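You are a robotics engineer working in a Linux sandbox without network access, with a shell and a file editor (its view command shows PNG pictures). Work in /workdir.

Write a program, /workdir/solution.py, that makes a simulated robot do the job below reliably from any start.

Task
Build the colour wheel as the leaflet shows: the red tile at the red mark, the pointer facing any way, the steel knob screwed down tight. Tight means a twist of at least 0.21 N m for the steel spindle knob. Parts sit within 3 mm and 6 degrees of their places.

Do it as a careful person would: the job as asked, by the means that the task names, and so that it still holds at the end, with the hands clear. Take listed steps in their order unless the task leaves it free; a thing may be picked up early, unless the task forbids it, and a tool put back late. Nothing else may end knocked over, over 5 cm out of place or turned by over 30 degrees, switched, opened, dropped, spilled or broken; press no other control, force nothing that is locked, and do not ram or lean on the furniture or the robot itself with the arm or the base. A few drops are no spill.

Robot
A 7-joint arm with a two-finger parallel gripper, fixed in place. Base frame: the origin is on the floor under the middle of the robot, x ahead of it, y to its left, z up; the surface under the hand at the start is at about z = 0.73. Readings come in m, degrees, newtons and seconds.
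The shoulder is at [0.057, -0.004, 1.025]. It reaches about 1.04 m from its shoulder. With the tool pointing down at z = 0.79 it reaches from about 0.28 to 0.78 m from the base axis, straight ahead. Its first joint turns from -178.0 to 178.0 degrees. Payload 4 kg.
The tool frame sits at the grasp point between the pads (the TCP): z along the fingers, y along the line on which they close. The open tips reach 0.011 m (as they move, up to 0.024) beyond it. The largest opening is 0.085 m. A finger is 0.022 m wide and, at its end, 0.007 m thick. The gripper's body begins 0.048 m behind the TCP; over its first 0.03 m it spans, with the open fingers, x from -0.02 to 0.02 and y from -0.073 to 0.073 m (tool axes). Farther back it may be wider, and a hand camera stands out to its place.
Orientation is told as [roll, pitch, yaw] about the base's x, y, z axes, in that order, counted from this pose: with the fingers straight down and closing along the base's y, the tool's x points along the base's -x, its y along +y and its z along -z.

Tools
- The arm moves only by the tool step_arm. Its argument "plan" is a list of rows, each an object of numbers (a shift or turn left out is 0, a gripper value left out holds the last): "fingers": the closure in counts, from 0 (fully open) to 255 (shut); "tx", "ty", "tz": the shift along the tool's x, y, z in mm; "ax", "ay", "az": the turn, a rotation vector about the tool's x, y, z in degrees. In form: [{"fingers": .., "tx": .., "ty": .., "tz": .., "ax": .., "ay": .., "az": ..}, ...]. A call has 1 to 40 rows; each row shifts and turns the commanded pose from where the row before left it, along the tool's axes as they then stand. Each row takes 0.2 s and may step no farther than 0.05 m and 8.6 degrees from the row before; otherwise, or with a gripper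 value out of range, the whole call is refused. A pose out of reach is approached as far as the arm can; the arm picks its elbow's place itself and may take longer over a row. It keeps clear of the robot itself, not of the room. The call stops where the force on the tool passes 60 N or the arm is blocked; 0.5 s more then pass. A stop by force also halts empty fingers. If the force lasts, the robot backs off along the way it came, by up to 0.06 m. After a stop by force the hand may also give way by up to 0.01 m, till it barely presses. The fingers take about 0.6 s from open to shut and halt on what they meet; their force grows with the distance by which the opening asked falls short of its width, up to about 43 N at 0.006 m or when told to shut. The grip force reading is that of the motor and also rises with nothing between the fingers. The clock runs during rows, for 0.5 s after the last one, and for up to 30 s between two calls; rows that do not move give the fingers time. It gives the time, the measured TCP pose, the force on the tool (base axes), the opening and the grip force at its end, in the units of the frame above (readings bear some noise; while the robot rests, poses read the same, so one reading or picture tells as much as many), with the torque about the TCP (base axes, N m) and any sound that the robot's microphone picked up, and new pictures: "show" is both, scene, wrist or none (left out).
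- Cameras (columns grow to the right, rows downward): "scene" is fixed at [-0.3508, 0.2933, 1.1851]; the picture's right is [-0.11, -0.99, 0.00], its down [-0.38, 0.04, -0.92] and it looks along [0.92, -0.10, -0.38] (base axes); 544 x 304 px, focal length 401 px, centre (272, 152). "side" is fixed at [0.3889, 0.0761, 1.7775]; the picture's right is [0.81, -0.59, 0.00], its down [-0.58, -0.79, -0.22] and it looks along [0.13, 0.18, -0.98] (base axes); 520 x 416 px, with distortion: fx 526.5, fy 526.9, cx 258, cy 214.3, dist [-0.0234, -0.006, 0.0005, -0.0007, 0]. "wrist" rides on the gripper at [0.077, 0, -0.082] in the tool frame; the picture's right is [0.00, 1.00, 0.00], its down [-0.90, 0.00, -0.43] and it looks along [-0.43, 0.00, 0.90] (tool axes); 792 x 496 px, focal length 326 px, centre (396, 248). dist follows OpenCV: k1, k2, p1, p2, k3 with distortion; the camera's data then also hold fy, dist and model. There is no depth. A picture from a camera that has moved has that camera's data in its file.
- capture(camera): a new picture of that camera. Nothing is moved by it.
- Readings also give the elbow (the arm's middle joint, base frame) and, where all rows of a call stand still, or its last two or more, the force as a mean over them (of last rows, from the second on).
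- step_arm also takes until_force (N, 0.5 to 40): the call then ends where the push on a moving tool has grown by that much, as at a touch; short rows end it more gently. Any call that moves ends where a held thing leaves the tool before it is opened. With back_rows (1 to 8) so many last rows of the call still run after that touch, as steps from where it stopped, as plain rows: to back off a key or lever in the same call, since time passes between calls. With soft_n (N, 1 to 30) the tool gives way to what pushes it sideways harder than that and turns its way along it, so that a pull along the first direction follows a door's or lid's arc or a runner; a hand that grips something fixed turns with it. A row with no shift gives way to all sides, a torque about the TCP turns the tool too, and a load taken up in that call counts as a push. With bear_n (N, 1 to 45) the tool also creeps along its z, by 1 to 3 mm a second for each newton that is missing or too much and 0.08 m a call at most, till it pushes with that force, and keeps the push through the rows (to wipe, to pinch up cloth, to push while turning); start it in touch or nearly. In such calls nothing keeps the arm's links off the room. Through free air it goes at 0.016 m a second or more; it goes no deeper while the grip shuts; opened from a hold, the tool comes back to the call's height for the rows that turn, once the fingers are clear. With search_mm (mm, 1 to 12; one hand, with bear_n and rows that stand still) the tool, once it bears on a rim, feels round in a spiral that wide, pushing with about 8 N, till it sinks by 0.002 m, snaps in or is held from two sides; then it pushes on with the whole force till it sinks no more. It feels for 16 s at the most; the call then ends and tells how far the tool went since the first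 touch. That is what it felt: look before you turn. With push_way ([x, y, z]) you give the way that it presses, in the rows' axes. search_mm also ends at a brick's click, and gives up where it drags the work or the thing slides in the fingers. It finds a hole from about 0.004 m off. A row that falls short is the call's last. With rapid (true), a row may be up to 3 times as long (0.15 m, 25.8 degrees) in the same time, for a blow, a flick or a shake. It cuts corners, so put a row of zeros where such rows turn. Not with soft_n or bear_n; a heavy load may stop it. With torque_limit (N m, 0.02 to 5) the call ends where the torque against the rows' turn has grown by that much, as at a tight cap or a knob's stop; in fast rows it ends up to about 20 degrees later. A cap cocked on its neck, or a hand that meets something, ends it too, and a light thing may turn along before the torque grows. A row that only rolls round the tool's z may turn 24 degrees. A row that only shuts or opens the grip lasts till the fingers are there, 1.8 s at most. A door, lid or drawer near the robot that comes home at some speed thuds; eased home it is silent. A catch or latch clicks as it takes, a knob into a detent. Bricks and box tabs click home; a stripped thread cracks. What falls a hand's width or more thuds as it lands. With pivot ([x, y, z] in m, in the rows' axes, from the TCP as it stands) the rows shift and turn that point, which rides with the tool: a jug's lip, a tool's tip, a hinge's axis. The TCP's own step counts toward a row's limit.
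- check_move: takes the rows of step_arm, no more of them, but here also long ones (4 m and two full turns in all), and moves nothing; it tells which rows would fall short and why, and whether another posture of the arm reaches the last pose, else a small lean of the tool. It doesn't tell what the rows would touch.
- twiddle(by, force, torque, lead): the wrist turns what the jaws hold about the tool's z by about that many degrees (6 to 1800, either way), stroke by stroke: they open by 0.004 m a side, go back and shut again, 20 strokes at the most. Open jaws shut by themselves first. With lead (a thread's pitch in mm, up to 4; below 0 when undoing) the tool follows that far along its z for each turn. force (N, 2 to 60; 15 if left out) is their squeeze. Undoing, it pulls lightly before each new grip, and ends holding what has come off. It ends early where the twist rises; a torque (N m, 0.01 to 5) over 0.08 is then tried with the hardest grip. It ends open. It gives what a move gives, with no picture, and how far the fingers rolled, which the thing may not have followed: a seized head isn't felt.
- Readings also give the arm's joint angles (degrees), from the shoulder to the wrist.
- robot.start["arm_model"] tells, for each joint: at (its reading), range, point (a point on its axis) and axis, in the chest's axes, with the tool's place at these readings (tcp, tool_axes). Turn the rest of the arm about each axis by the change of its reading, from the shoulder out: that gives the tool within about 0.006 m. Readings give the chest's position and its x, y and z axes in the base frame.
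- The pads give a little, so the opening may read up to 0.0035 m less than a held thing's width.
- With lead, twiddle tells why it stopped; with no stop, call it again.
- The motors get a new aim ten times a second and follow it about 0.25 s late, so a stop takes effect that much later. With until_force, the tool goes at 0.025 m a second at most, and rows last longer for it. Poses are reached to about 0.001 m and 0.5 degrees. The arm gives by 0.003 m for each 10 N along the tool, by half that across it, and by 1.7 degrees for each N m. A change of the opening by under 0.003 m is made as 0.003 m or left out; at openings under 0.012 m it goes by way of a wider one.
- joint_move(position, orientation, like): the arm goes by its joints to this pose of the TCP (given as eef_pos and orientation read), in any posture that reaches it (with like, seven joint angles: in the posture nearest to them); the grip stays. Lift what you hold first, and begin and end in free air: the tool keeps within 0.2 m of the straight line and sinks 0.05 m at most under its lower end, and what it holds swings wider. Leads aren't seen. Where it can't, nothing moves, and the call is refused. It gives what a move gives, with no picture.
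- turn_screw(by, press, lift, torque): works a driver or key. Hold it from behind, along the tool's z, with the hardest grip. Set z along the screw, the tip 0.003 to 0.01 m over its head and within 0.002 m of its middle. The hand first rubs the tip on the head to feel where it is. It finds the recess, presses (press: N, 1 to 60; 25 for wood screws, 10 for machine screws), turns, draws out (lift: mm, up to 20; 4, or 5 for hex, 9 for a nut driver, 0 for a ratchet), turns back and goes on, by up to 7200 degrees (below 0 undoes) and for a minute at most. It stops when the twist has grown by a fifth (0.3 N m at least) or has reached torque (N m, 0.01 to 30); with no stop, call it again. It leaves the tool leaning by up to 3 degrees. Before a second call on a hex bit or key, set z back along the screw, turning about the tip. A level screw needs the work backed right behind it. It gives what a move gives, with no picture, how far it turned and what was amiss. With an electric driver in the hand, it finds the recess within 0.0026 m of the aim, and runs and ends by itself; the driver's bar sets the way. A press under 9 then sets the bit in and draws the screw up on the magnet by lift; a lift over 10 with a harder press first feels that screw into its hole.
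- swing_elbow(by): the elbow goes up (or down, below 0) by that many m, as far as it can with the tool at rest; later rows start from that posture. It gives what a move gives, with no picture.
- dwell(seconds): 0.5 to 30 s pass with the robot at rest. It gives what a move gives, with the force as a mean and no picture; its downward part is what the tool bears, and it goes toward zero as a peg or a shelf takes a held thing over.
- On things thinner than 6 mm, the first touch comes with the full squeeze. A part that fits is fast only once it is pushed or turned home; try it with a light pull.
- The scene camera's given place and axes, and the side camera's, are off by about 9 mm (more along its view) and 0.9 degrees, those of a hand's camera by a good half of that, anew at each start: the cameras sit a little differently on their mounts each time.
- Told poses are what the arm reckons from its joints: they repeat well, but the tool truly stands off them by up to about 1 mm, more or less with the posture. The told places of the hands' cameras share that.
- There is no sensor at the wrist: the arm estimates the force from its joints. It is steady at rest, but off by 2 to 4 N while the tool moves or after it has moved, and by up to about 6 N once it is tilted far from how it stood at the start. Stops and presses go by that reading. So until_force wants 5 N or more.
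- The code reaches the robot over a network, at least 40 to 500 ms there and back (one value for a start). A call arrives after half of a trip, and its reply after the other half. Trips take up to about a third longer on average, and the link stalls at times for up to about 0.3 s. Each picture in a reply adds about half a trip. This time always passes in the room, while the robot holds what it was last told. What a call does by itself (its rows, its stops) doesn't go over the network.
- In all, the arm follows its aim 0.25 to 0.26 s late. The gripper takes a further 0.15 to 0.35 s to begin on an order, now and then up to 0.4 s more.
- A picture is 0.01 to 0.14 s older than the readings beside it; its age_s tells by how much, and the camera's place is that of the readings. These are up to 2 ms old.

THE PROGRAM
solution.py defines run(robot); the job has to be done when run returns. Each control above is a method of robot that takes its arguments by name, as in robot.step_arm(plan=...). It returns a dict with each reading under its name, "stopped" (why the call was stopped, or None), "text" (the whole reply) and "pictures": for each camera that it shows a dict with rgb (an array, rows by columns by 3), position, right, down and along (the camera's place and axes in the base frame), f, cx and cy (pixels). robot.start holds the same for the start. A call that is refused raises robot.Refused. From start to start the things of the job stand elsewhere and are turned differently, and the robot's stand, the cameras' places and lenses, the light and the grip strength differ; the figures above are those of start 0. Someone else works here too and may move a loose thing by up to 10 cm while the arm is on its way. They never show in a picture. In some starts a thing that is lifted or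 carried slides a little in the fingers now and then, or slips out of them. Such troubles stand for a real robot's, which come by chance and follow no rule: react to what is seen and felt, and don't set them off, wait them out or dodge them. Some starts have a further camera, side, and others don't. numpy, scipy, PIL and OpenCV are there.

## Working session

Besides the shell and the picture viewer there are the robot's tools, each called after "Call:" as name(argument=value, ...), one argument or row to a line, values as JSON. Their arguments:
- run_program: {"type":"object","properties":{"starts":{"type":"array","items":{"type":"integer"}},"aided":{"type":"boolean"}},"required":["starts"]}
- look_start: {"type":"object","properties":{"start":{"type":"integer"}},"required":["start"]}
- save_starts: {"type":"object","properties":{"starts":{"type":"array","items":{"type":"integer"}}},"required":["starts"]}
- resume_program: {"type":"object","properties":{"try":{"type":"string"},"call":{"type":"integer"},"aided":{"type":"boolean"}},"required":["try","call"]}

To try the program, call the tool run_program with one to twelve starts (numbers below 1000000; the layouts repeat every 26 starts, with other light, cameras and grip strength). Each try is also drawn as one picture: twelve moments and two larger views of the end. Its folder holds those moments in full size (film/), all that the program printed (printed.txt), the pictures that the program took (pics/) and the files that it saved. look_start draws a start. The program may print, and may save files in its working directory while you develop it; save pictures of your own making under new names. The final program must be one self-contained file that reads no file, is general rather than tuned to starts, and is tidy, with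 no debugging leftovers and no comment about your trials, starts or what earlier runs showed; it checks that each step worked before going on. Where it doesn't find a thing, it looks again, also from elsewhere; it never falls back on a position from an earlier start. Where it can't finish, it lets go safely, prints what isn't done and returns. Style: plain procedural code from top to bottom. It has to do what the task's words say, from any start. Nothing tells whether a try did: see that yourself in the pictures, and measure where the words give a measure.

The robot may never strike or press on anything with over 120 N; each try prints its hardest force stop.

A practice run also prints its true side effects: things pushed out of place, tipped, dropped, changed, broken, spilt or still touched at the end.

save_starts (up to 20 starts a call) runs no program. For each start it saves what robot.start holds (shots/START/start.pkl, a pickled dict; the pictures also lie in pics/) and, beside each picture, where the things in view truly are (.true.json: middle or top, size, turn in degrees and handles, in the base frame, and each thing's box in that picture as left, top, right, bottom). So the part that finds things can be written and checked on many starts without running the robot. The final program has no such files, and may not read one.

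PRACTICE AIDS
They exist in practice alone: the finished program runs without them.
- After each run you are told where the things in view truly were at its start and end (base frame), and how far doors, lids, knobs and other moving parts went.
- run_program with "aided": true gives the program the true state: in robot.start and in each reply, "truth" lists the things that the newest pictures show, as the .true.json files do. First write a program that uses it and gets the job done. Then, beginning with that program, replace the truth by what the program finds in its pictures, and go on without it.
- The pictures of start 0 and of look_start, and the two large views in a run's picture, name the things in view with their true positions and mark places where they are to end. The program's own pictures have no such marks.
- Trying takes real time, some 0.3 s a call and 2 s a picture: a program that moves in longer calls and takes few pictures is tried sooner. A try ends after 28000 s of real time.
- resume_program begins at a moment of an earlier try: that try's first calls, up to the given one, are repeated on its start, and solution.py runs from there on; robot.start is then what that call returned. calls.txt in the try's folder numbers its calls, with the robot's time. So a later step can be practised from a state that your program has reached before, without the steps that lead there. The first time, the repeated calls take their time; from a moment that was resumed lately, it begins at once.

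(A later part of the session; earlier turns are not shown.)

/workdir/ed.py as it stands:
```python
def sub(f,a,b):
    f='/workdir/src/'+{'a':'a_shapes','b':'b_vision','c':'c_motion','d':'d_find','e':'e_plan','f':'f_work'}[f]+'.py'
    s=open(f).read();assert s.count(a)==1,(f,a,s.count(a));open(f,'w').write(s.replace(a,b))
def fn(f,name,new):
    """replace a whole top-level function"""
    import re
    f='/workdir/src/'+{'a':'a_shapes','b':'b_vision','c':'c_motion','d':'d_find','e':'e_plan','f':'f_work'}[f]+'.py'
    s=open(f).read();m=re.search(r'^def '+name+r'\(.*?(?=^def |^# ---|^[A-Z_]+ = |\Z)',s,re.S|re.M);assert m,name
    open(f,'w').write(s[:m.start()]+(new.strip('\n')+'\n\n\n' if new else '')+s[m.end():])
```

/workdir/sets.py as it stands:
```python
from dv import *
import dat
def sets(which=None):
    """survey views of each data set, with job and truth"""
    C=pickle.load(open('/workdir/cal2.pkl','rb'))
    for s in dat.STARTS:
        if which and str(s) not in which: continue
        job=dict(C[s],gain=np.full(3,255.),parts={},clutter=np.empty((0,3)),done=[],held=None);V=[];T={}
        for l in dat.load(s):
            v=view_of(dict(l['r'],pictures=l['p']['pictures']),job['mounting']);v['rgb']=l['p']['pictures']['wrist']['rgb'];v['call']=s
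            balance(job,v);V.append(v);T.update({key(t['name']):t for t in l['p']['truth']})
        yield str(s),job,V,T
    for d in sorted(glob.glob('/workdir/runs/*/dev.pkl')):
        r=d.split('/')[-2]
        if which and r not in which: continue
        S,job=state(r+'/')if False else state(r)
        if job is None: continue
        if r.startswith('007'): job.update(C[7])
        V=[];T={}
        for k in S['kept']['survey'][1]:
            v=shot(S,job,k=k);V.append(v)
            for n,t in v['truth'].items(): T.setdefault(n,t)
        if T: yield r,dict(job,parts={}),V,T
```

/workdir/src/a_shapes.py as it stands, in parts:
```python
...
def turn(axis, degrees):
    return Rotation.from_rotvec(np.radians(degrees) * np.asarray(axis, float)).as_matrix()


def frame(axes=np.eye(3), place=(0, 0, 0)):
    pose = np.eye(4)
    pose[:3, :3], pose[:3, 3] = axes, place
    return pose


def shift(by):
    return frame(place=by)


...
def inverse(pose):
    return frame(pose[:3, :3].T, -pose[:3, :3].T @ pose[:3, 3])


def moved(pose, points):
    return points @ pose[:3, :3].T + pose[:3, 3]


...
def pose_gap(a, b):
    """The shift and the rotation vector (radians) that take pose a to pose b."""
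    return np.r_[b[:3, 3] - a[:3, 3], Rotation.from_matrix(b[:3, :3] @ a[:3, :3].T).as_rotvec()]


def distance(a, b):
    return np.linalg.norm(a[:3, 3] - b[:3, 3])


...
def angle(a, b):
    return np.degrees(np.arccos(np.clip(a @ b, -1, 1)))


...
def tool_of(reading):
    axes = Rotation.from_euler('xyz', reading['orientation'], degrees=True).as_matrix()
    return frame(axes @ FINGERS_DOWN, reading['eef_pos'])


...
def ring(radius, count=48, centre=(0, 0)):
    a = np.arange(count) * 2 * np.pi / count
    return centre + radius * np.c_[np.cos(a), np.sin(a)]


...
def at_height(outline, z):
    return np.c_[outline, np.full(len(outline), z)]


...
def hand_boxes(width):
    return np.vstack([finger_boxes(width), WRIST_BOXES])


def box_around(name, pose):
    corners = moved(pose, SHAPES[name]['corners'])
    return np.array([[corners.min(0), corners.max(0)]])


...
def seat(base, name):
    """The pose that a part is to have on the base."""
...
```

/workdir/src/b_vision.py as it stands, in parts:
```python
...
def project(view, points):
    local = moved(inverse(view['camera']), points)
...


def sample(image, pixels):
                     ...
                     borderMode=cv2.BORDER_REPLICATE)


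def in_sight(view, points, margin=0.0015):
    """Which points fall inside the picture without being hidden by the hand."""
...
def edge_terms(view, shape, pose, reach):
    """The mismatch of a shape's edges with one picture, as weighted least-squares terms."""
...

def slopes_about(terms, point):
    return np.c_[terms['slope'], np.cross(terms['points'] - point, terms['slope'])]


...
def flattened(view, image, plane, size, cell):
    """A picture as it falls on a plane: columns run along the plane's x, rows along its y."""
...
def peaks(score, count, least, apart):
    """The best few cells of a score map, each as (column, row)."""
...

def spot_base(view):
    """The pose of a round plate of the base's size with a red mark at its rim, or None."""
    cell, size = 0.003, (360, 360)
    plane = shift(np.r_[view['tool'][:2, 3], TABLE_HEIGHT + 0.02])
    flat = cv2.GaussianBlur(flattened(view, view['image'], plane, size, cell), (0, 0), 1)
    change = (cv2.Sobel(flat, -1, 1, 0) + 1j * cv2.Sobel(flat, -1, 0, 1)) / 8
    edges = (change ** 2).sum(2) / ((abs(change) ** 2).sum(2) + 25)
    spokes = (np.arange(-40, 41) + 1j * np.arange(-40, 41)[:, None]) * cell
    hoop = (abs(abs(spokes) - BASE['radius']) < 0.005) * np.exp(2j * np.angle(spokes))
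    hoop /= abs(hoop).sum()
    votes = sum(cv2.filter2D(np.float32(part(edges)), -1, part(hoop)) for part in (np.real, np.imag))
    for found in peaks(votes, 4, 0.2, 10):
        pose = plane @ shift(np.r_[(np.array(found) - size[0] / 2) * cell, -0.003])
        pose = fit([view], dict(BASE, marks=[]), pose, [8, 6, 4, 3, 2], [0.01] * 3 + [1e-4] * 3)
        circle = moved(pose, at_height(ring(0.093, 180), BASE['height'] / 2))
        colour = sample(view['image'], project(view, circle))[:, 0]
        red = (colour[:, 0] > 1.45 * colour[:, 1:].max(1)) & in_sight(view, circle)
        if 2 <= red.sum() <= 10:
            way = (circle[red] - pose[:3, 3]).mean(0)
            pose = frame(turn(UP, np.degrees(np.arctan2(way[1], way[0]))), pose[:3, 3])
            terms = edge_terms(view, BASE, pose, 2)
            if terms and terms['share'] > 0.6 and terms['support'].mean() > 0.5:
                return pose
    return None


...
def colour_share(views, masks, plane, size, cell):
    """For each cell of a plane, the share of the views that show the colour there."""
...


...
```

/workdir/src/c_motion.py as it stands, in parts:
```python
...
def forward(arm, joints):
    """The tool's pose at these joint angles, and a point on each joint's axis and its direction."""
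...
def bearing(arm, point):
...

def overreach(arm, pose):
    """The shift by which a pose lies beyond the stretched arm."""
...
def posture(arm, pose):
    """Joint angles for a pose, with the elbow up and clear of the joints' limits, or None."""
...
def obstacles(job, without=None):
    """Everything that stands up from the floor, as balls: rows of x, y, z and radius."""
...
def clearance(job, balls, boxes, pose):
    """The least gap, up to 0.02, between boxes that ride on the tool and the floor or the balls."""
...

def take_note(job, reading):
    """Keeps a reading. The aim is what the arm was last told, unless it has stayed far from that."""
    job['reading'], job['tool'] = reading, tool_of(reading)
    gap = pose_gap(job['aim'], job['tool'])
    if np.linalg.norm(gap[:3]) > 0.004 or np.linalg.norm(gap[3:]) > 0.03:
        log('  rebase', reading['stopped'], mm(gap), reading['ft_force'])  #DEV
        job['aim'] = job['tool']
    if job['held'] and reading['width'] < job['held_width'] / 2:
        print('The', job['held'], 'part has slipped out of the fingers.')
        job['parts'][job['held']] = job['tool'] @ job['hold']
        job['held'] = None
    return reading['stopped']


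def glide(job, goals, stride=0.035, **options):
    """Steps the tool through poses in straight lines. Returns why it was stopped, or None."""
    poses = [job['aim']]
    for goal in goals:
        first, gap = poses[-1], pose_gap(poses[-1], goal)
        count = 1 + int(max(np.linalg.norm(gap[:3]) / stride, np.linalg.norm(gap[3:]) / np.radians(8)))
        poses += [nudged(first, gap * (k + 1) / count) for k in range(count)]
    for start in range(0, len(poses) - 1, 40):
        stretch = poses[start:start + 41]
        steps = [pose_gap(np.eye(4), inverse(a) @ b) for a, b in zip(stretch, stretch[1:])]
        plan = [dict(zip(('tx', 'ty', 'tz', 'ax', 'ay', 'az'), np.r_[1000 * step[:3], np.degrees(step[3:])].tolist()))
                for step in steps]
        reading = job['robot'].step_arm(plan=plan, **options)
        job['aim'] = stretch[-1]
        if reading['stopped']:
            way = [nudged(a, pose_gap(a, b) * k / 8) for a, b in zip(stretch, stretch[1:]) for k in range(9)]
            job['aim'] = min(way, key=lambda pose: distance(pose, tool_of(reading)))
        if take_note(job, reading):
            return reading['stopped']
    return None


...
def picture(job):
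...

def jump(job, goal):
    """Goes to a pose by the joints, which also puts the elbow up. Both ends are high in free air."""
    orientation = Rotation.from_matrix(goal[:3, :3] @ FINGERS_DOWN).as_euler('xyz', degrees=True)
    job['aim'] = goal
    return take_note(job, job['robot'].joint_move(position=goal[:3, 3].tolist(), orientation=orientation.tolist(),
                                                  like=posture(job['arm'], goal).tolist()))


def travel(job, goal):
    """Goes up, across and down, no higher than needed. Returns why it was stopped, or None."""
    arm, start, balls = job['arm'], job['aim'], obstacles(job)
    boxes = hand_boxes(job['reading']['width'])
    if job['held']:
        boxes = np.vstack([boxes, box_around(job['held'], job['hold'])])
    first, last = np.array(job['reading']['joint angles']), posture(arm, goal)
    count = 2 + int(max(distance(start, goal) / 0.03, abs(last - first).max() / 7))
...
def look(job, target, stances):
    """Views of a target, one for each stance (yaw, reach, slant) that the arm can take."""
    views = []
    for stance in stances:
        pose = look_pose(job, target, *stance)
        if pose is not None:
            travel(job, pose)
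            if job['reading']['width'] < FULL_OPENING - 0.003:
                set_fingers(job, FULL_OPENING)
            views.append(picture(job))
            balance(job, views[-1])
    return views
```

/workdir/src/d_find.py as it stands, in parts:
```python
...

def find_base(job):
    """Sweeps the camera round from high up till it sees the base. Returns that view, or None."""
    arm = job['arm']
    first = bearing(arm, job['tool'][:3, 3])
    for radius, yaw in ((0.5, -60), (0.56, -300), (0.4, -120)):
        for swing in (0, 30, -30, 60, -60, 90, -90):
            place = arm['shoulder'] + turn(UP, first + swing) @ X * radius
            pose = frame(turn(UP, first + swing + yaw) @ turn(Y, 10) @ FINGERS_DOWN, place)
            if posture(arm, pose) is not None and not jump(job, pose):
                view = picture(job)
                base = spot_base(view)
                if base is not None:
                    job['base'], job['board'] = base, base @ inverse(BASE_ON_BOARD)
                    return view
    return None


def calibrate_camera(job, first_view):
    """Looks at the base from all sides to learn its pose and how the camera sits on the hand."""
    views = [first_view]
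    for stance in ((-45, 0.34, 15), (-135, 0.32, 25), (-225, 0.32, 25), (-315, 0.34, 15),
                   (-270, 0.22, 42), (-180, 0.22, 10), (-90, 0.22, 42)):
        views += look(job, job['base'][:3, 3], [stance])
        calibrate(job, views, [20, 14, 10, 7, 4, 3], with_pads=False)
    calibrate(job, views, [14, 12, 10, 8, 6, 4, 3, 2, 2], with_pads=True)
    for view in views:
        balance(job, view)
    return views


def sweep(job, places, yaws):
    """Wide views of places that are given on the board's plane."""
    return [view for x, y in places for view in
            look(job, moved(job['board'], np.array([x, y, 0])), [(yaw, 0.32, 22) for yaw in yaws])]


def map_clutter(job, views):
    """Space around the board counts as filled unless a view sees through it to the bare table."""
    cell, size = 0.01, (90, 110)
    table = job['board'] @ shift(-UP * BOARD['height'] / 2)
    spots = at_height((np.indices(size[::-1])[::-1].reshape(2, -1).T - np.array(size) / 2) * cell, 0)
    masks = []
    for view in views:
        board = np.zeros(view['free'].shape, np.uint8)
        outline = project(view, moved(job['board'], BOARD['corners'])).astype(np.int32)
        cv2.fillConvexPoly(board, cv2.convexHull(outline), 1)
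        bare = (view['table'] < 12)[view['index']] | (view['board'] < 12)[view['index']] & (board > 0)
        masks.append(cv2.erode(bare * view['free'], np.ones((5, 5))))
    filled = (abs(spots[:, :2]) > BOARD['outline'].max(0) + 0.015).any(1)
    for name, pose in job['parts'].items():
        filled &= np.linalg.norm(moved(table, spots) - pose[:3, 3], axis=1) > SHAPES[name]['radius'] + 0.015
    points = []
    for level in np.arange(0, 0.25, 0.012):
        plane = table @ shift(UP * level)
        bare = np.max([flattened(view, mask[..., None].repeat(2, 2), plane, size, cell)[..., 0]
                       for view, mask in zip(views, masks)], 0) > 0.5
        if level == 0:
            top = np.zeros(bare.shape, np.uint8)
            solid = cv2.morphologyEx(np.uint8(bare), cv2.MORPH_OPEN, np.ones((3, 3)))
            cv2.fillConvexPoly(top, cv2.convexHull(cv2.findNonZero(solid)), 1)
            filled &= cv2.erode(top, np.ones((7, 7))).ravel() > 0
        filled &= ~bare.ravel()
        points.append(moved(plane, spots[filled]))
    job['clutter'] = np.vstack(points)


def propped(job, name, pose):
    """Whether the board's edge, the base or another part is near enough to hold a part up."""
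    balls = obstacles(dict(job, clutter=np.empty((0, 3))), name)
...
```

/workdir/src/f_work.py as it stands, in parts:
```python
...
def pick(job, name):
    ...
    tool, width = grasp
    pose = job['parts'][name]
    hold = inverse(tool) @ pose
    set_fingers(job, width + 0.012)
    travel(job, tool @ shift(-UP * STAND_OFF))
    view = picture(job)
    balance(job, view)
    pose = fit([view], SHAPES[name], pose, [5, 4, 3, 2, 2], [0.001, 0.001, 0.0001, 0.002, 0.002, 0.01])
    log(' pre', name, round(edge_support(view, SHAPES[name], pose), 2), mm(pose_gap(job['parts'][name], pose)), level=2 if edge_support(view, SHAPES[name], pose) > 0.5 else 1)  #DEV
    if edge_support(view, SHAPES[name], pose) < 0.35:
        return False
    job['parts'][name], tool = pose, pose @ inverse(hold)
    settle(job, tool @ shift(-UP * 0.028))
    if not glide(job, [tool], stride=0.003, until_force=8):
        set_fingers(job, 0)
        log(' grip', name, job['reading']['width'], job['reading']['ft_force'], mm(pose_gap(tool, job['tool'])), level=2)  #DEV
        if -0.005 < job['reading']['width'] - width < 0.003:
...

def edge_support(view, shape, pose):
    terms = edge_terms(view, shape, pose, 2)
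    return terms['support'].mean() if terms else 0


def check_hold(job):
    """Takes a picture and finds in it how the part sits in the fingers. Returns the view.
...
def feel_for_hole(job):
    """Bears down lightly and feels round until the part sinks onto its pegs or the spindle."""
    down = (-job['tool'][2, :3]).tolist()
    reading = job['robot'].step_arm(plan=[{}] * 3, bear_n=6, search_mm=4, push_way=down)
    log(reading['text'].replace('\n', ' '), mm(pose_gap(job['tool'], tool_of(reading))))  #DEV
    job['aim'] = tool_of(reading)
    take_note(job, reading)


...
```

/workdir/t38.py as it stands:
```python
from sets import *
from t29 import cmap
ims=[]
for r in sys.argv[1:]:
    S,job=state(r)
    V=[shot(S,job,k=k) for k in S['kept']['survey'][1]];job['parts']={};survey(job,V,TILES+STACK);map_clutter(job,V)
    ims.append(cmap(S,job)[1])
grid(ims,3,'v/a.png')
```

Call:
resume_program(
  try="008_start4",
  call=457,
)

```text
start 4: the program ran to its end; ended at 1871 s after 53 calls; force stops 0; side effects: wheel nut is still touched; picture: runs/011_start4/film.png
truly, at the start (base frame, m): red wheel tile middle [0.556, 0.519, 0.747], turned 148.0 degrees; orange wheel tile middle [0.806, 0.184, 0.747], turned 0.0 degrees; yellow wheel tile middle [0.499, 0.337, 0.747], turned -15.0 degrees; green wheel tile middle [0.757, -0.029, 0.747], turned 86.0 degrees; teal wheel tile middle [0.937, 0.162, 0.747], turned 9.0 degrees; blue wheel tile middle [0.33, 0.348, 0.747], turned 34.0 degrees; purple wheel tile middle [0.81, 0.067, 0.747], turned 49.0 degrees; pink wheel tile middle [0.557, 0.422, 0.747], turned -38.0 degrees; black tone disc middle [0.418, 0.43, 0.745], turned 120.0 degrees; grey tone disc middle [0.749, 0.128, 0.745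], turned -45.0 degrees; white tone disc middle [0.471, 0.221, 0.745], turned 84.0 degrees; brass spacer middle [0.628, 0.026, 0.747], turned -166.0 degrees; wooden pointer middle [0.546, 0.15, 0.75], turned -45.0 degrees; steel spindle knob middle [0.653, 0.059, 0.747], turned 40.0 degrees
truly, at the end (base frame, m): red wheel tile middle [0.706, 0.31, 0.763], turned -45.0 degrees; orange wheel tile middle [0.726, 0.262, 0.763], turned -91.0 degrees; yellow wheel tile middle [0.706, 0.214, 0.763], turned -135.0 degrees; green wheel tile middle [0.658, 0.194, 0.763], turned 180.0 degrees; teal wheel tile middle [0.61, 0.214, 0.763], turned 135.0 degrees; blue wheel tile middle [0.59, 0.262, 0.763], turned 90.0 degrees; purple wheel tile middle [0.61, 0.31, 0.763], turned 45.0 degrees; pink wheel tile middle [0.658, 0.33, 0.763], turned 0.0 degrees; black tone disc middle [0.658, 0.262, 0.761], turned 118.0 degrees; grey tone disc middle [0.657, 0.262, 0.773], turned -124.0 degrees; white tone disc middle [0.658, 0.262, 0.785], turned -63.0 degrees; brass spacer middle [0.658, 0.262, 0.799], turned 166.0 degrees; wooden pointer middle [0.658, 0.262, 0.811], turned 44.0 degrees; steel spindle knob middle [0.658, 0.262, 0.824], turned 14.0 degrees; colour wheel base middle [0.658, 0.262, 0.786], turned -45.0 degrees; colour wheel board middle [0.636, 0.241, 0.738], turned -45.0 degrees
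start:111.0/-0.01['stopped: the twist at the wrist rose to the torque asked for'] shut0.0288:111.0/0.0 -:112.0/-0.29 -:113.2/-0.28 -:114.9/-0.26 -:116.3/-0.27 -:117.9/-0.24 -:119.3/-0.18 -:120.8/-0.17 -:122.5/-0.2 -:123.9/-0.12 -:125.5/-0.17 -:127.0/-0.06 -:128.7/-0.06 +:127.5/0.13 +:126.1/0.13 +:124.6/0.12 +:123.3/0.15 +:121.9/0.16 +:120.1/0.2 +:118.8/0.21 +:117.4/0.18 +:115.8/0.21 +:114.3/0.26 +:112.8/0.25 +:111.6/0.25 +:110.0/0.32 +:108.4/0.35 +:107.0/0.33 +:105.4/0.37 +:104.2/0.37 +:102.3/0.32 +:100.9/0.34 +:99.5/0.3 +:98.0/0.27 +:96.5/0.24 +:94.9/0.19 +:93.4/0.19 +:88.3/0.1 +:83.1/0.04 +:78.1/-0.07 +:73.3/0.21 +:68.7/0.17 +:63.4/0.12 +:58.0/0.09 +:53.1/0.03 +:47.9/-0.05 +:43.4/0.24 +:38.2/0.27 +:33.3/0.19 +:28.3/0.09 +:22.8/0.05 +:18.1/0.04 +:13.3/0.25
```

```bash
cd /workdir; cat > solution.py <<'E'
import numpy as np
def run(robot):
    out=[]
    def p(t,r):
        x=[l for l in r['text'].split('\n') if l.startswith(('heard','stopped'))]
        out.append(f"{t}:{r['orientation'][2]}/{r['wrist_torque'][2]}"+(str(x) if x else ''))
    for k in range(6): p('-',robot.step_arm(plan=[{'az':-1.5}]))
    for k in range(10): p('+',robot.step_arm(plan=[{'az':1.5}]))
    p('b',robot.step_arm(plan=[{'az':-6}]))
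    for k in range(2):
        r=robot.twiddle(by=40,force=43,torque=0.5,lead=1.25);print(r['text'].split('chest axes')[1][50:],r['wrist_torque'],r['orientation'])
    print(' '.join(out))
    r=robot.step_arm(plan=[{'fingers':255},{},{}]);print(r['eef_pos'])
    r=robot.step_arm(plan=[{'ty':1}]*20,until_force=30);print(r['eef_pos'],r['ft_force'],r['stopped'])
E
```

```text
(no output)
```

Call:
resume_program(
  try="008_start4",
  call=457,
)

```text
start 4: the program ran to its end; ended at 1846 s after 21 calls; force stops 0; side effects: wheel nut is still touched; picture: runs/012_start4/film.png
truly, at the start (base frame, m): red wheel tile middle [0.556, 0.519, 0.747], turned 148.0 degrees; orange wheel tile middle [0.806, 0.184, 0.747], turned 0.0 degrees; yellow wheel tile middle [0.499, 0.337, 0.747], turned -15.0 degrees; green wheel tile middle [0.757, -0.029, 0.747], turned 86.0 degrees; teal wheel tile middle [0.937, 0.162, 0.747], turned 9.0 degrees; blue wheel tile middle [0.33, 0.348, 0.747], turned 34.0 degrees; purple wheel tile middle [0.81, 0.067, 0.747], turned 49.0 degrees; pink wheel tile middle [0.557, 0.422, 0.747], turned -38.0 degrees; black tone disc middle [0.418, 0.43, 0.745], turned 120.0 degrees; grey tone disc middle [0.749, 0.128, 0.745], turned -45.0 degrees; white tone disc middle [0.471, 0.221, 0.745], turned 84.0 degrees; brass spacer middle [0.628, 0.026, 0.747], turned -166.0 degrees; wooden pointer middle [0.546, 0.15, 0.75], turned -45.0 degrees; steel spindle knob middle [0.653, 0.059, 0.747], turned 40.0 degrees
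truly, at the end (base frame, m): red wheel tile middle [0.7, 0.319, 0.763], turned -45.0 degrees; orange wheel tile middle [0.72, 0.271, 0.763], turned -90.0 degrees; yellow wheel tile middle [0.701, 0.223, 0.763], turned -135.0 degrees; green wheel tile middle [0.653, 0.203, 0.763], turned -180.0 degrees; teal wheel tile middle [0.605, 0.222, 0.763], turned 135.0 degrees; blue wheel tile middle [0.584, 0.27, 0.763], turned 90.0 degrees; purple wheel tile middle [0.604, 0.319, 0.763], turned 45.0 degrees; pink wheel tile middle [0.652, 0.339, 0.763], turned 0.0 degrees; black tone disc middle [0.653, 0.27, 0.761], turned 119.0 degrees; grey tone disc middle [0.651, 0.27, 0.773], turned -123.0 degrees; white tone disc middle [0.653, 0.271, 0.785], turned -62.0 degrees; brass spacer middle [0.652, 0.271, 0.799], turned 167.0 degrees; wooden pointer middle [0.652, 0.27, 0.811], turned 45.0 degrees; steel spindle knob middle [0.652, 0.271, 0.824], turned 18.0 degrees; colour wheel base middle [0.652, 0.271, 0.786], turned -45.0 degrees; colour wheel board middle [0.636, 0.242, 0.738], turned -45.0 degrees
0]]
fingers rolled: 40.0
strokes: 1 [0.07, 0.0, -0.01] [0.1, 0.6, 70.7]
0]]
fingers rolled: 40.0
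strokes: 1 [-0.23, -0.09, -0.03] [-0.4, 0.6, 30.8]
-:112.4/0.01 -:113.7/0.0 -:115.4/-0.05 -:116.9/-0.03 -:118.2/-0.01 -:119.7/0.0 +:118.4/-0.08 +:116.9/-0.05 +:115.5/-0.01 +:113.8/0.0 +:112.3/-0.06 +:110.9/-0.05 +:109.2/-0.01 +:107.9/-0.04 +:106.5/-0.03 +:104.7/-0.02 b:110.9/-0.11
[0.6578, 0.2623, 0.8494]
[0.6524, 0.2712, 0.8489] [5.9, -10.2, -0.6] None
```

```bash
cd /workdir; grep -h ' base ' runs/008*/dev.log | awk '{print $4,$(NF-2)}' | sort | awk '{a[$1]=a[$1]" "$2} END{for(k in a) print k,a[k]}'; python - <<'E'
from ed import *
fn('b','spot_base','''
def spot_plate(view):
    """The place of a round plate of the base's size, as a level pose, or None."""
    cell, size, plate = 0.003, (360, 360), dict(BASE, marks=[])
    plane = shift(np.r_[view['tool'][:2, 3], TABLE_HEIGHT + 0.02])
    flat = cv2.GaussianBlur(flattened(view, view['image'], plane, size, cell), (0, 0), 1)
    change = (cv2.Sobel(flat, -1, 1, 0) + 1j * cv2.Sobel(flat, -1, 0, 1)) / 8
    edges = (change ** 2).sum(2) / ((abs(change) ** 2).sum(2) + 25)
    spokes = (np.arange(-40, 41) + 1j * np.arange(-40, 41)[:, None]) * cell
    hoop = (abs(abs(spokes) - BASE['radius']) < 0.005) * np.exp(2j * np.angle(spokes))
    hoop /= abs(hoop).sum()
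    votes = sum(cv2.filter2D(np.float32(part(edges)), -1, part(hoop)) for part in (np.real, np.imag))
    for found in peaks(votes, 4, 0.2, 10):
        pose = plane @ shift(np.r_[(np.array(found) - size[0] / 2) * cell, -0.003])
        pose = fit([view], plate, pose, [8, 6, 4, 3, 2], [0.01] * 3 + [1e-4] * 3)
        terms = edge_terms(view, plate, pose, 2)
        if terms and terms['share'] > 0.45 and terms['support'].mean() > 0.4:
            return pose
    return None


def turned_to_mark(view, plate):
    """A plate's pose turned so that its x points at the red mark, or None if that doesn't show."""
    circle = moved(plate, at_height(ring(0.096, 180), BASE['height'] / 2))
    red, green, blue = sample(view['image'], project(view, circle))[:, 0].T
    redness = (red - np.maximum(green, blue) - abs(green - blue)).clip(0) * in_sight(view, circle)
    redness = sum(np.roll(redness, k) for k in range(-2, 3)) / 5
    return plate @ frame(turn(UP, 2 * redness.argmax())) if redness.max() > 25 else None
''')
sub('b','''def slopes_about(''','''def edge_support(view, shape, pose):
    terms = edge_terms(view, shape, pose, 2)
    return terms['support'].mean() if terms else 0


def slopes_about(''')
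fn('f','edge_support','')
fn('c','take_note','''
def take_note(job, reading):
    """Keeps a reading. The aim is what the arm was last told, unless it has stayed far from that."""
    job['reading'], job['tool'] = reading, tool_of(reading)
    gap = pose_gap(job['aim'], job['tool'])
    if np.linalg.norm(gap[3:]) > 0.025:
        log('  rebase', reading['stopped'], mm(gap), reading['ft_force'])  #DEV
        job['aim'] = job['tool']
    elif np.linalg.norm(gap[:3]) > 0.004:
        log('  rebase', reading['stopped'], mm(gap), reading['ft_force'], level=2)  #DEV
        job['aim'] = shift(gap[:3]) @ job['aim']
    if job['held'] and (reading['width'] < job['held_width'] / 2 or 'left the tool' in reading['text']):
        print('The', job['held'], 'part has slipped out of the fingers.')
        job['parts'][job['held']] = job['tool'] @ job['hold']
        job['held'] = None
    return reading['stopped']
''')
sub('c','''        if take_note(job, reading):
            return reading['stopped']
    return None
''','''        if take_note(job, reading) or distance(job['tool'], stretch[-1]) > 0.01:
            return reading['stopped'] or 'out of reach'
    return None
''')
sub('c','''        job['aim'] = job['tool']
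        glide(job, [goal] * 2)
''','''        job['aim'] = frame(job['aim'][:3, :3], job['tool'][:3, 3])
        glide(job, [goal] * 2)
''')
fn('c','jump','''
def jump(job, goal):
    """Goes to a pose by the joints, which also puts the elbow up. Tells whether it got there."""
    robot, joints = job['robot'], posture(job['arm'], goal)
    if joints is None:
        return False
    orientation = Rotation.from_matrix(goal[:3, :3] @ FINGERS_DOWN).as_euler('xyz', degrees=True)
    try:
        reading = robot.joint_move(position=goal[:3, 3].tolist(), orientation=orientation.tolist(),
                                   like=joints.tolist())
    except robot.Refused:
        return False
    job['aim'] = goal
    return not take_note(job, reading)
''')
fn('c','travel','''
def route(job, goal, margin):
    """Poses that lead up, across and down to a goal, no higher than needed to keep the margin."""
    arm, start, balls = job['arm'], job['aim'], obstacles(job)
    boxes = hand_boxes(job['reading']['width'])
    if job['held']:
        boxes = np.vstack([boxes, box_around(job['held'], job['hold'])])
    first, last = np.array(job['reading']['joint angles']), posture(arm, goal)
    count = 2 + int(max(distance(start, goal) / 0.03, abs(last - first).max() / 7))
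    line = [start] + [frame(forward(arm, first + share * (last - first))[0][:3, :3],
                            start[:3, 3] + share * (goal - start)[:3, 3])
                      for share in np.arange(1, count) / count] + [goal]
    for level in min(start[2, 3], goal[2, 3]) + np.arange(0, 0.3, 0.012):
        way = [shift(UP * max(0, level - pose[2, 3])) @ pose for pose in line]
        way = [shift(-overreach(arm, pose)) @ pose for pose in way]
        if all(clearance(job, balls, boxes, shift(-UP * margin) @ pose) > 0.014 for pose in way):
            break
    log('  route level', round(level, 3), 'joints', np.round(first), 'want', np.round(last), level=2)  #DEV
    return way[:1] * 3 + way[1:] + way[-1:] * 2 + [goal]


def travel(job, goal):
    """Goes to a pose, by a higher way if it is held up. Tells whether it got there with its load."""
    load, margin = job['held'], 0
    for _ in range(4):
        if posture(job['arm'], goal) is None:
            break
        stopped = glide(job, route(job, goal, margin))
        if not stopped or job['held'] != load:
            return not stopped
        log('  travel stopped', stopped)  #DEV
        margin += 0.03 * (stopped != 'out of reach')
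    return False
''')
sub('c','''        if pose is not None:
            travel(job, pose)
            if job['reading']['width'] < FULL_OPENING - 0.003:
''','''        if pose is not None and travel(job, pose):
            if not job['held'] and job['reading']['width'] < FULL_OPENING - 0.003:
''')
fn('d','find_base','''
def spot_base(job, view):
    """The base's rough pose from a view and, if need be, from further ones. None if it isn't there."""
    plate = spot_plate(view)
    if plate is None:
        return None
    base = turned_to_mark(view, plate)
    for yaw in (-60, -300, -150):
        if base is None:
            for view in look(job, plate[:3, 3], [(yaw, 0.36, 5)]):
                closer = spot_plate(view)
                base = None if closer is None else turned_to_mark(view, closer)
    return base


def find_base(job):
    """Sweeps the camera round from high up till it sees the base. Tells whether it has."""
    arm = job['arm']
    first = bearing(arm, job['tool'][:3, 3])
    for radius, yaw in ((0.58, -60), (0.58, -300), (0.42, -120)):
        for swing in (0, -30, 30, 60, 90, 0, -60, -90):
            place = arm['shoulder'] + turn(UP, first + swing) @ X * radius
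            pose = frame(turn(UP, first + swing + yaw) @ turn(Y, 5) @ FINGERS_DOWN, place)
            if jump(job, pose) or travel(job, pose):
                base = spot_base(job, picture(job))
                if base is not None:
                    job['base'], job['board'] = base, base @ inverse(BASE_ON_BOARD)
                    return True
    return False
''')
sub('d','''def calibrate_camera(job, first_view):''','''def calibrate_camera(job):''')
sub('d','''    views = [first_view]
    for stance in ((-45, 0.34, 15),''','''    views = []
    for stance in ((-45, 0.34, 15),''')
sub('d','''def sweep(job''','''def follow_base(job, view):
    """The base as a view shows it, or None if it has been moved and had to be found anew."""
    known = job['base']
    base = fit([view], BASE, known, [6, 4, 3, 2, 2], [0.001, 0.001, 0.0001, 1e-4, 1e-4, 0.002])
    log(' base', mm(pose_gap(known, base)), round(edge_support(view, BASE, base), 2), level=2)  #DEV
    if edge_support(view, BASE, base) > 0.25 and distance(base, known) < 0.0012:
        return base
    for yaw in (-50, -310, -140):
        views = look(job, known[:3, 3], [(yaw, 0.34, 5)])
        base = spot_base(job, views[0]) if views else None
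        if base is not None:
            views += look(job, base[:3, 3], [(-120, 0.28, 15), (-270, 0.28, 15)])
            base[2, 3] = known[2, 3]
            job['base'] = fit(views, BASE, base, [10, 7, 4, 3, 2, 2], [0.005, 0.005, 1e-4, 1e-4, 1e-4, 0.1])
            job['parts'].update({name: seat(job['base'], name) for name in job['done']})
            break
    log(' base moved', mm(pose_gap(known, job['base'])))  #DEV
    return None


def sweep(job''')
fn('d','map_clutter','''
def map_clutter(job, views):
    """Notes what stands around the board: where the table is covered, up to a height that is seen free."""
    cell, size, board = 0.01, (90, 110), job['board']
    table = board @ shift(-UP * BOARD['height'] / 2)
    spots = (np.indices(size[::-1])[::-1].transpose(1, 2, 0) - np.array(size) / 2) * cell
    masks = [np.dstack([cv2.erode((view['table'] < 8)[view['index']] * view['free'], np.ones((3, 3))), view['free']])
             for view in views]
    bare = colour_share(views, masks, table, size, cell) > 0.4
    bare = cv2.morphologyEx(np.uint8(bare), cv2.MORPH_OPEN, np.ones((2, 2)))
    bare |= (abs(spots) < BOARD['outline'].max(0) + 0.015).all(2)
    for name, pose in job['parts'].items():
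        bare |= np.linalg.norm(spots - (inverse(board) @ pose)[:2, 3], axis=2) < SHAPES[name]['radius'] + 0.015
    top = cv2.fillConvexPoly(np.zeros_like(bare), cv2.convexHull(cv2.findNonZero(bare)), 1)
    filled = (bare == 0) & (cv2.erode(top, np.ones((7, 7))) > 0)
    tallest = 0.04 + 1.75 * cell * cv2.distanceTransform(1 - bare, cv2.DIST_L2, 3)
    open_table, points = cv2.erode(bare, np.ones((3, 3))), []
    for level in np.arange(0, 0.27, 0.012):
        places = moved(table, at_height(spots[filled], level))
        seen_through = np.zeros(len(places), bool)
        for view, mask in zip(views, masks):
            eye = view['camera'][:3, 3]
            beyond = eye + (places - eye) * (eye[2] - table[2, 3]) / max(eye[2] - table[2, 3] - level, 1e-3)
            cells = moved(inverse(table), beyond)[:, :2] / cell + np.array(size) / 2
            plain = sample(np.minimum(view['table'], view['board'])[view['index']], project(view, places)) < 8
            seen_through |= in_sight(view, places) & (plain & (sample(open_table, cells) > 0))[:, 0]
        filled[filled] = ~seen_through & (level < tallest[filled])
        points.append(moved(table, at_height(spots[filled], level)))
        if not filled.any():
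            break
    job['clutter'] = np.vstack(points)
''')
E
python t38.py 008_start8 008_start23 008_start4
```

```text
orange  0.7 0.76 0.79 0.81 0.85
spacer  0.69 0.85
purple  0.47 0.51 0.65
red  0.62 0.76 0.79 0.83 0.83
grey  0.72 0.78 0.82
yellow  0.3 0.5 0.67 0.8
white  0.7 0.75 0.82
pink  0.22 0.59 0.65
pointer  0.77 0.81
knob  0.8 0.82
black  0.7 0.72 0.77
teal  0.38 0.51 0.69
green  0.45 0.56 0.61 0.74
blue  0.42 0.44 0.62
 seen spacer 0.54 [0.682 0.143 0.747] 90 []
```

View /workdir/v/a.png

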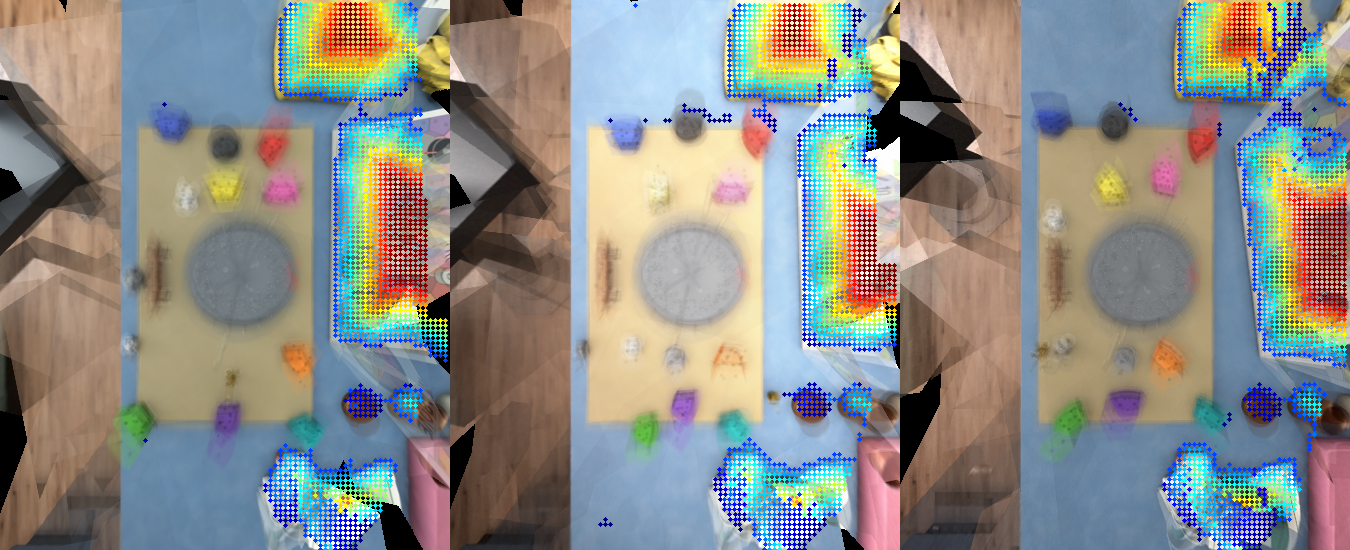

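```bash
cd /workdir; ls; cat build.sh; wc -l src/*.py dev_tail.py; cat src/a_shapes.py
```

```text
__pycache__
build.sh
cal.pkl
cal2.pkl
cand.pkl
col.pkl
dat.py
det.py
dev_tail.py
dv.py
ed.py
kin.py
lg.sh
lib0.py
models.py
mont.py
o1.txt
o2.txt
pics
runs
sets.py
shots
solution.py
src
src_v1
start0
t1.py
t10.py
t11.py
t12.py
t13.py
t14.py
t15.py
t16.py
t17.py
t18.py
t19.py
t2.py
t20.py
t21.py
t22.py
t23.py
t24.py
t25.py
t26.py
t27.py
t28.py
t29.py
t3.py
t30.py
t31.py
t32.py
t33.py
t34.py
t35.py
t36.py
t37.py
t38.py
t4.py
t4b.py
t5.py
t6.py
t7.py
t8.py
t9.py
tr.py
v
vis.py
#!/bin/bash
cd /workdir
if [ "$1" = final ]; then cat src/*.py | grep -v '#DEV' > solution.py; else cat src/*.py dev_tail.py > solution.py; fi
python -m py_compile solution.py && wc -l solution.py
  222 src/a_shapes.py
  334 src/b_vision.py
  230 src/c_motion.py
  205 src/d_find.py
  116 src/e_plan.py
  192 src/f_work.py
   50 dev_tail.py
 1349 total
"""Builds the colour wheel: eight tiles, three tone discs, spacer, pointer and knob.

Everything is found with the hand camera. Poses are 4 x 4 matrices in the base frame,
lengths are in metres and angles in degrees. `job` holds what is known so far.
"""
import cv2
import numpy as np
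from scipy.spatial.transform import Rotation

X, Y, UP = np.eye(3)
FINGERS_DOWN = np.diag([-1.0, 1.0, -1.0])

# The leaflet's order. Seen from above, the tiles follow clockwise from the red mark.
TILES = ['red', 'orange', 'yellow', 'green', 'teal', 'blue', 'purple', 'pink']
STACK = ['black', 'grey', 'white', 'spacer', 'pointer', 'knob']

# Red, green and blue of each surface in even light, where the board's tan is the reference.
COLOURS = {
    'red': (0.87, 0.26, 0.22), 'orange': (0.96, 0.55, 0.23), 'yellow': (0.98, 0.9, 0.33),
    'green': (0.35, 0.69, 0.25), 'teal': (0.17, 0.64, 0.6), 'blue': (0.24, 0.35, 0.72),
    'purple': (0.46, 0.28, 0.62), 'pink': (0.95, 0.46, 0.7), 'black': (0.3, 0.3, 0.29),
    'grey': (0.57, 0.57, 0.55), 'white': (0.99, 1.0, 0.95), 'spacer': (0.44, 0.33, 0.08),
    'pointer': (0.59, 0.43, 0.31), 'knob': (0.69, 0.68, 0.65),
    'table': (0.43, 0.54, 0.61), 'board': (0.645, 0.58, 0.422)}
# How much the light on a surface varies (as a logarithm), and how much glare it tends to show.
SHEEN = dict.fromkeys(COLOURS, (0.3, 0.06)) | {
    'spacer': (1.2, 0.02), 'knob': (0.7, 0.03), 'table': (0.25, 0.03), 'board': (0.22, 0.015)}

TABLE_HEIGHT = 0.73
SPINDLE_LENGTH = 0.0785
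PEG_LENGTH = 0.015
FULL_OPENING = 0.0853
ARM_SPAN = 0.726
STAND_OFF = 0.045
THREAD_PITCH = 1.25
TIGHT = 0.3


# ---------------------------------------------------------------- poses

def turn(axis, degrees):
    return Rotation.from_rotvec(np.radians(degrees) * np.asarray(axis, float)).as_matrix()


def frame(axes=np.eye(3), place=(0, 0, 0)):
    pose = np.eye(4)
    pose[:3, :3], pose[:3, 3] = axes, place
    return pose


def shift(by):
    return frame(place=by)


def about(point, axis, degrees):
    axes = turn(axis, degrees)
    return frame(axes, point - axes @ point)


def inverse(pose):
    return frame(pose[:3, :3].T, -pose[:3, :3].T @ pose[:3, 3])


def moved(pose, points):
    return points @ pose[:3, :3].T + pose[:3, 3]


def nudged(pose, step):
    return frame(Rotation.from_rotvec(step[3:]).as_matrix() @ pose[:3, :3], pose[:3, 3] + step[:3])


def pose_gap(a, b):
    """The shift and the rotation vector (radians) that take pose a to pose b."""
    return np.r_[b[:3, 3] - a[:3, 3], Rotation.from_matrix(b[:3, :3] @ a[:3, :3].T).as_rotvec()]


def distance(a, b):
    return np.linalg.norm(a[:3, 3] - b[:3, 3])


def unit(vector):
    return vector / (np.linalg.norm(vector, axis=-1, keepdims=True) + 1e-12)


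def angle(a, b):
    return np.degrees(np.arccos(np.clip(a @ b, -1, 1)))


def tilt(pose):
    return min(angle(pose[:3, 2], UP), angle(pose[:3, 2], -UP))


def tool_of(reading):
    axes = Rotation.from_euler('xyz', reading['orientation'], degrees=True).as_matrix()
    return frame(axes @ FINGERS_DOWN, reading['eef_pos'])


# ---------------------------------------------------------------- shapes of the kit and the hand

def ring(radius, count=48, centre=(0, 0)):
    a = np.arange(count) * 2 * np.pi / count
    return centre + radius * np.c_[np.cos(a), np.sin(a)]


def rectangle(x, y):
    return np.array([[x, -y], [x, y], [-x, y], [-x, -y]])


def at_height(outline, z):
    return np.c_[outline, np.full(len(outline), z)]


def inset(outline, by):
    after = unit(np.roll(outline, -1, 0) - outline)[:, ::-1] * [-1, 1]
    before = np.roll(after, 1, 0)
    return outline + by * (after + before) / (1 + (after * before).sum(1))[:, None]


def along_loop(loop, count):
    """Evenly spread points on a closed line, and the line's direction at each."""
    step = np.roll(loop, -1, 0) - loop
    ends = np.cumsum(np.linalg.norm(step, axis=1))
    run = (np.arange(count) + 0.5) * ends[-1] / count
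    k = np.searchsorted(ends, run)
    way = unit(step[k])
    return loop[k] + step[k] - way * (ends[k] - run)[:, None], way


def prism(outline, height, bevel, marks=(), count=64, foot=0):
    """A flat convex body about its middle, whose lowest stretch may be a narrower foot.

    Marks are holes or print, each an outline and its depth.
    """
    top, edge = height / 2, along_loop(outline, count)[0]
    face, crease, shoulder = (at_height(inset(outline, bevel * k), top - bevel * (1 - k)) for k in (1, 0.5, 0))
    corners = np.vstack([face, shoulder])
    return dict(outline=outline, height=height, bevel=bevel, count=count, foot=foot,
                radius=np.linalg.norm(outline, axis=1).max(),
                corners=np.vstack([corners, corners * [1, 1, -1] + UP * foot, at_height(outline / 2, -top)]),
                skin=np.vstack([at_height(edge, top), at_height(edge, -top), at_height(edge[::2] * 0.55, top)]),
                rims=[along_loop(loop, count) for loop in (face, crease, shoulder)],
                marks=[along_loop(at_height(mark, top - depth), 18) for mark, depth in marks])


def tile_outline():
    arc = np.radians(np.linspace(-22.2, 22.2, 9))
    outer = 0.09 * np.c_[-np.sin(arc), np.cos(arc)]
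    return np.vstack([[[-0.0185, 0.046], [0.0185, 0.046]], outer]) - [0, 0.068]


PEGS = [(-0.013, 0), (0.013, 0)]
BOARD = prism(rectangle(0.1697, 0.2897), 0.009, 0.0005, count=200)
BASE = prism(ring(0.1021, 96), 0.0155, 0.0018, count=160,
             marks=[(np.array([[0.0823, 0], [0.0996, -0.0126], [0.0996, 0.0126]]), 0)])
BASE_ON_BOARD = shift([0.03, 0, 0.0125])
POINTER_REST = prism(rectangle(0.019, 0.0035), 0.007, 0, count=24)
REST_PLACES = [(-0.128, -0.038, 0.008), (-0.128, 0.038, 0.008)]
PAD_PLACE = np.array([0.0111, 0.04685, -0.00935])
PAD_STRIP = prism(rectangle(0.00258, 0.01697), 0.0001, 0, count=48)
TILE = prism(tile_outline(), 0.016, 0.0004, [(ring(0.0034, 24, peg), 0) for peg in PEGS], count=80)
BORE = [(ring(0.0055), 0), (ring(0.0045), 0.001)]
SHAPES = dict.fromkeys(TILES, TILE) | {
    'black': prism(ring(0.028), 0.012, 0.0009, BORE),
    'grey': prism(ring(0.022), 0.012, 0.0009, BORE),
    'white': prism(ring(0.016), 0.012, 0.0009, BORE),
    'spacer': prism(ring(0.008), 0.016, 0.0008, BORE),
    'pointer': prism(np.array([[0.066, 0], [0.048, 0.0095], [-0.048, 0.0095], [-0.066, 0],
                               [-0.048, -0.0095], [0.048, -0.0095]]),
                     0.009, 0.0004, [(ring(0.0046), 0)], count=100),
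    'knob': prism(ring(0.015, 12), 0.016, 0.0009, [(ring(0.0045), 0)], foot=0.004)}

CAMERA = frame(turn(Y, -25.4) @ turn(UP, 90), [0.077, 0, -0.082])

# Boxes (low corner, high corner) in the tool frame: body, camera, bracket and plug.
WRIST_BOXES = np.array([[(-0.042, -0.045, -0.33), (0.042, 0.045, -0.07)],
                        [(0.04, -0.025, -0.13), (0.105, 0.025, -0.07)],
                        [(0, -0.05, -0.19), (0.095, 0.05, -0.125)],
                        [(-0.06, -0.025, -0.14), (0, 0.025, -0.085)]])


def tip_reach(width):
    """How far the fingertips stand beyond the TCP: they swing forward as they shut."""
    return np.sqrt(0.0572 ** 2 - (width / 2 - 0.0054) ** 2) - 0.0325


def finger_boxes(width):
    tip, half = tip_reach(width), width / 2
    knee = half + 0.032
    one = np.array([[(-0.011, half, tip - 0.038), (0.011, half + 0.0075, tip)],
                    [(-0.009, half, tip - 0.05), (0.009, half + 0.015, tip - 0.01)],
                    [(-0.0195, half - 0.002, tip - 0.075), (0.0195, half + 0.018, tip - 0.043)],
                    [(-0.0135, half, tip - 0.06), (0.0135, knee + 0.002, tip - 0.044)],
                    [(-0.0135, half, tip - 0.076), (0.0135, 0.6 * knee + 0.028, tip - 0.06)],
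                    [(-0.02, 0, -0.078), (0.02, 0.04, -0.048)],
                    [(-0.02, 0, -0.1), (0.02, 0.073, tip - 0.078)]])
    return np.vstack([one, np.sort(one * [1, -1, 1], axis=1)])


def hand_boxes(width):
    return np.vstack([finger_boxes(width), WRIST_BOXES])


def box_around(name, pose):
    corners = moved(pose, SHAPES[name]['corners'])
    return np.array([[corners.min(0), corners.max(0)]])


def box_corners(boxes):
    choice = np.indices((2, 2, 2)).reshape(3, 8).T
    return np.where(choice, boxes[:, 1:], boxes[:, :1])


def seat(base, name):
    """The pose that a part is to have on the base."""
    top = base @ shift(UP * BASE['height'] / 2)
    if name in TILES:
        return top @ frame(turn(UP, -90 - 45 * TILES.index(name))) @ shift([0, 0.068, TILE['height'] / 2])
    under = sum(SHAPES[other]['height'] for other in STACK[:STACK.index(name)])
    return top @ shift(UP * (under + SHAPES[name]['height'] / 2))
```

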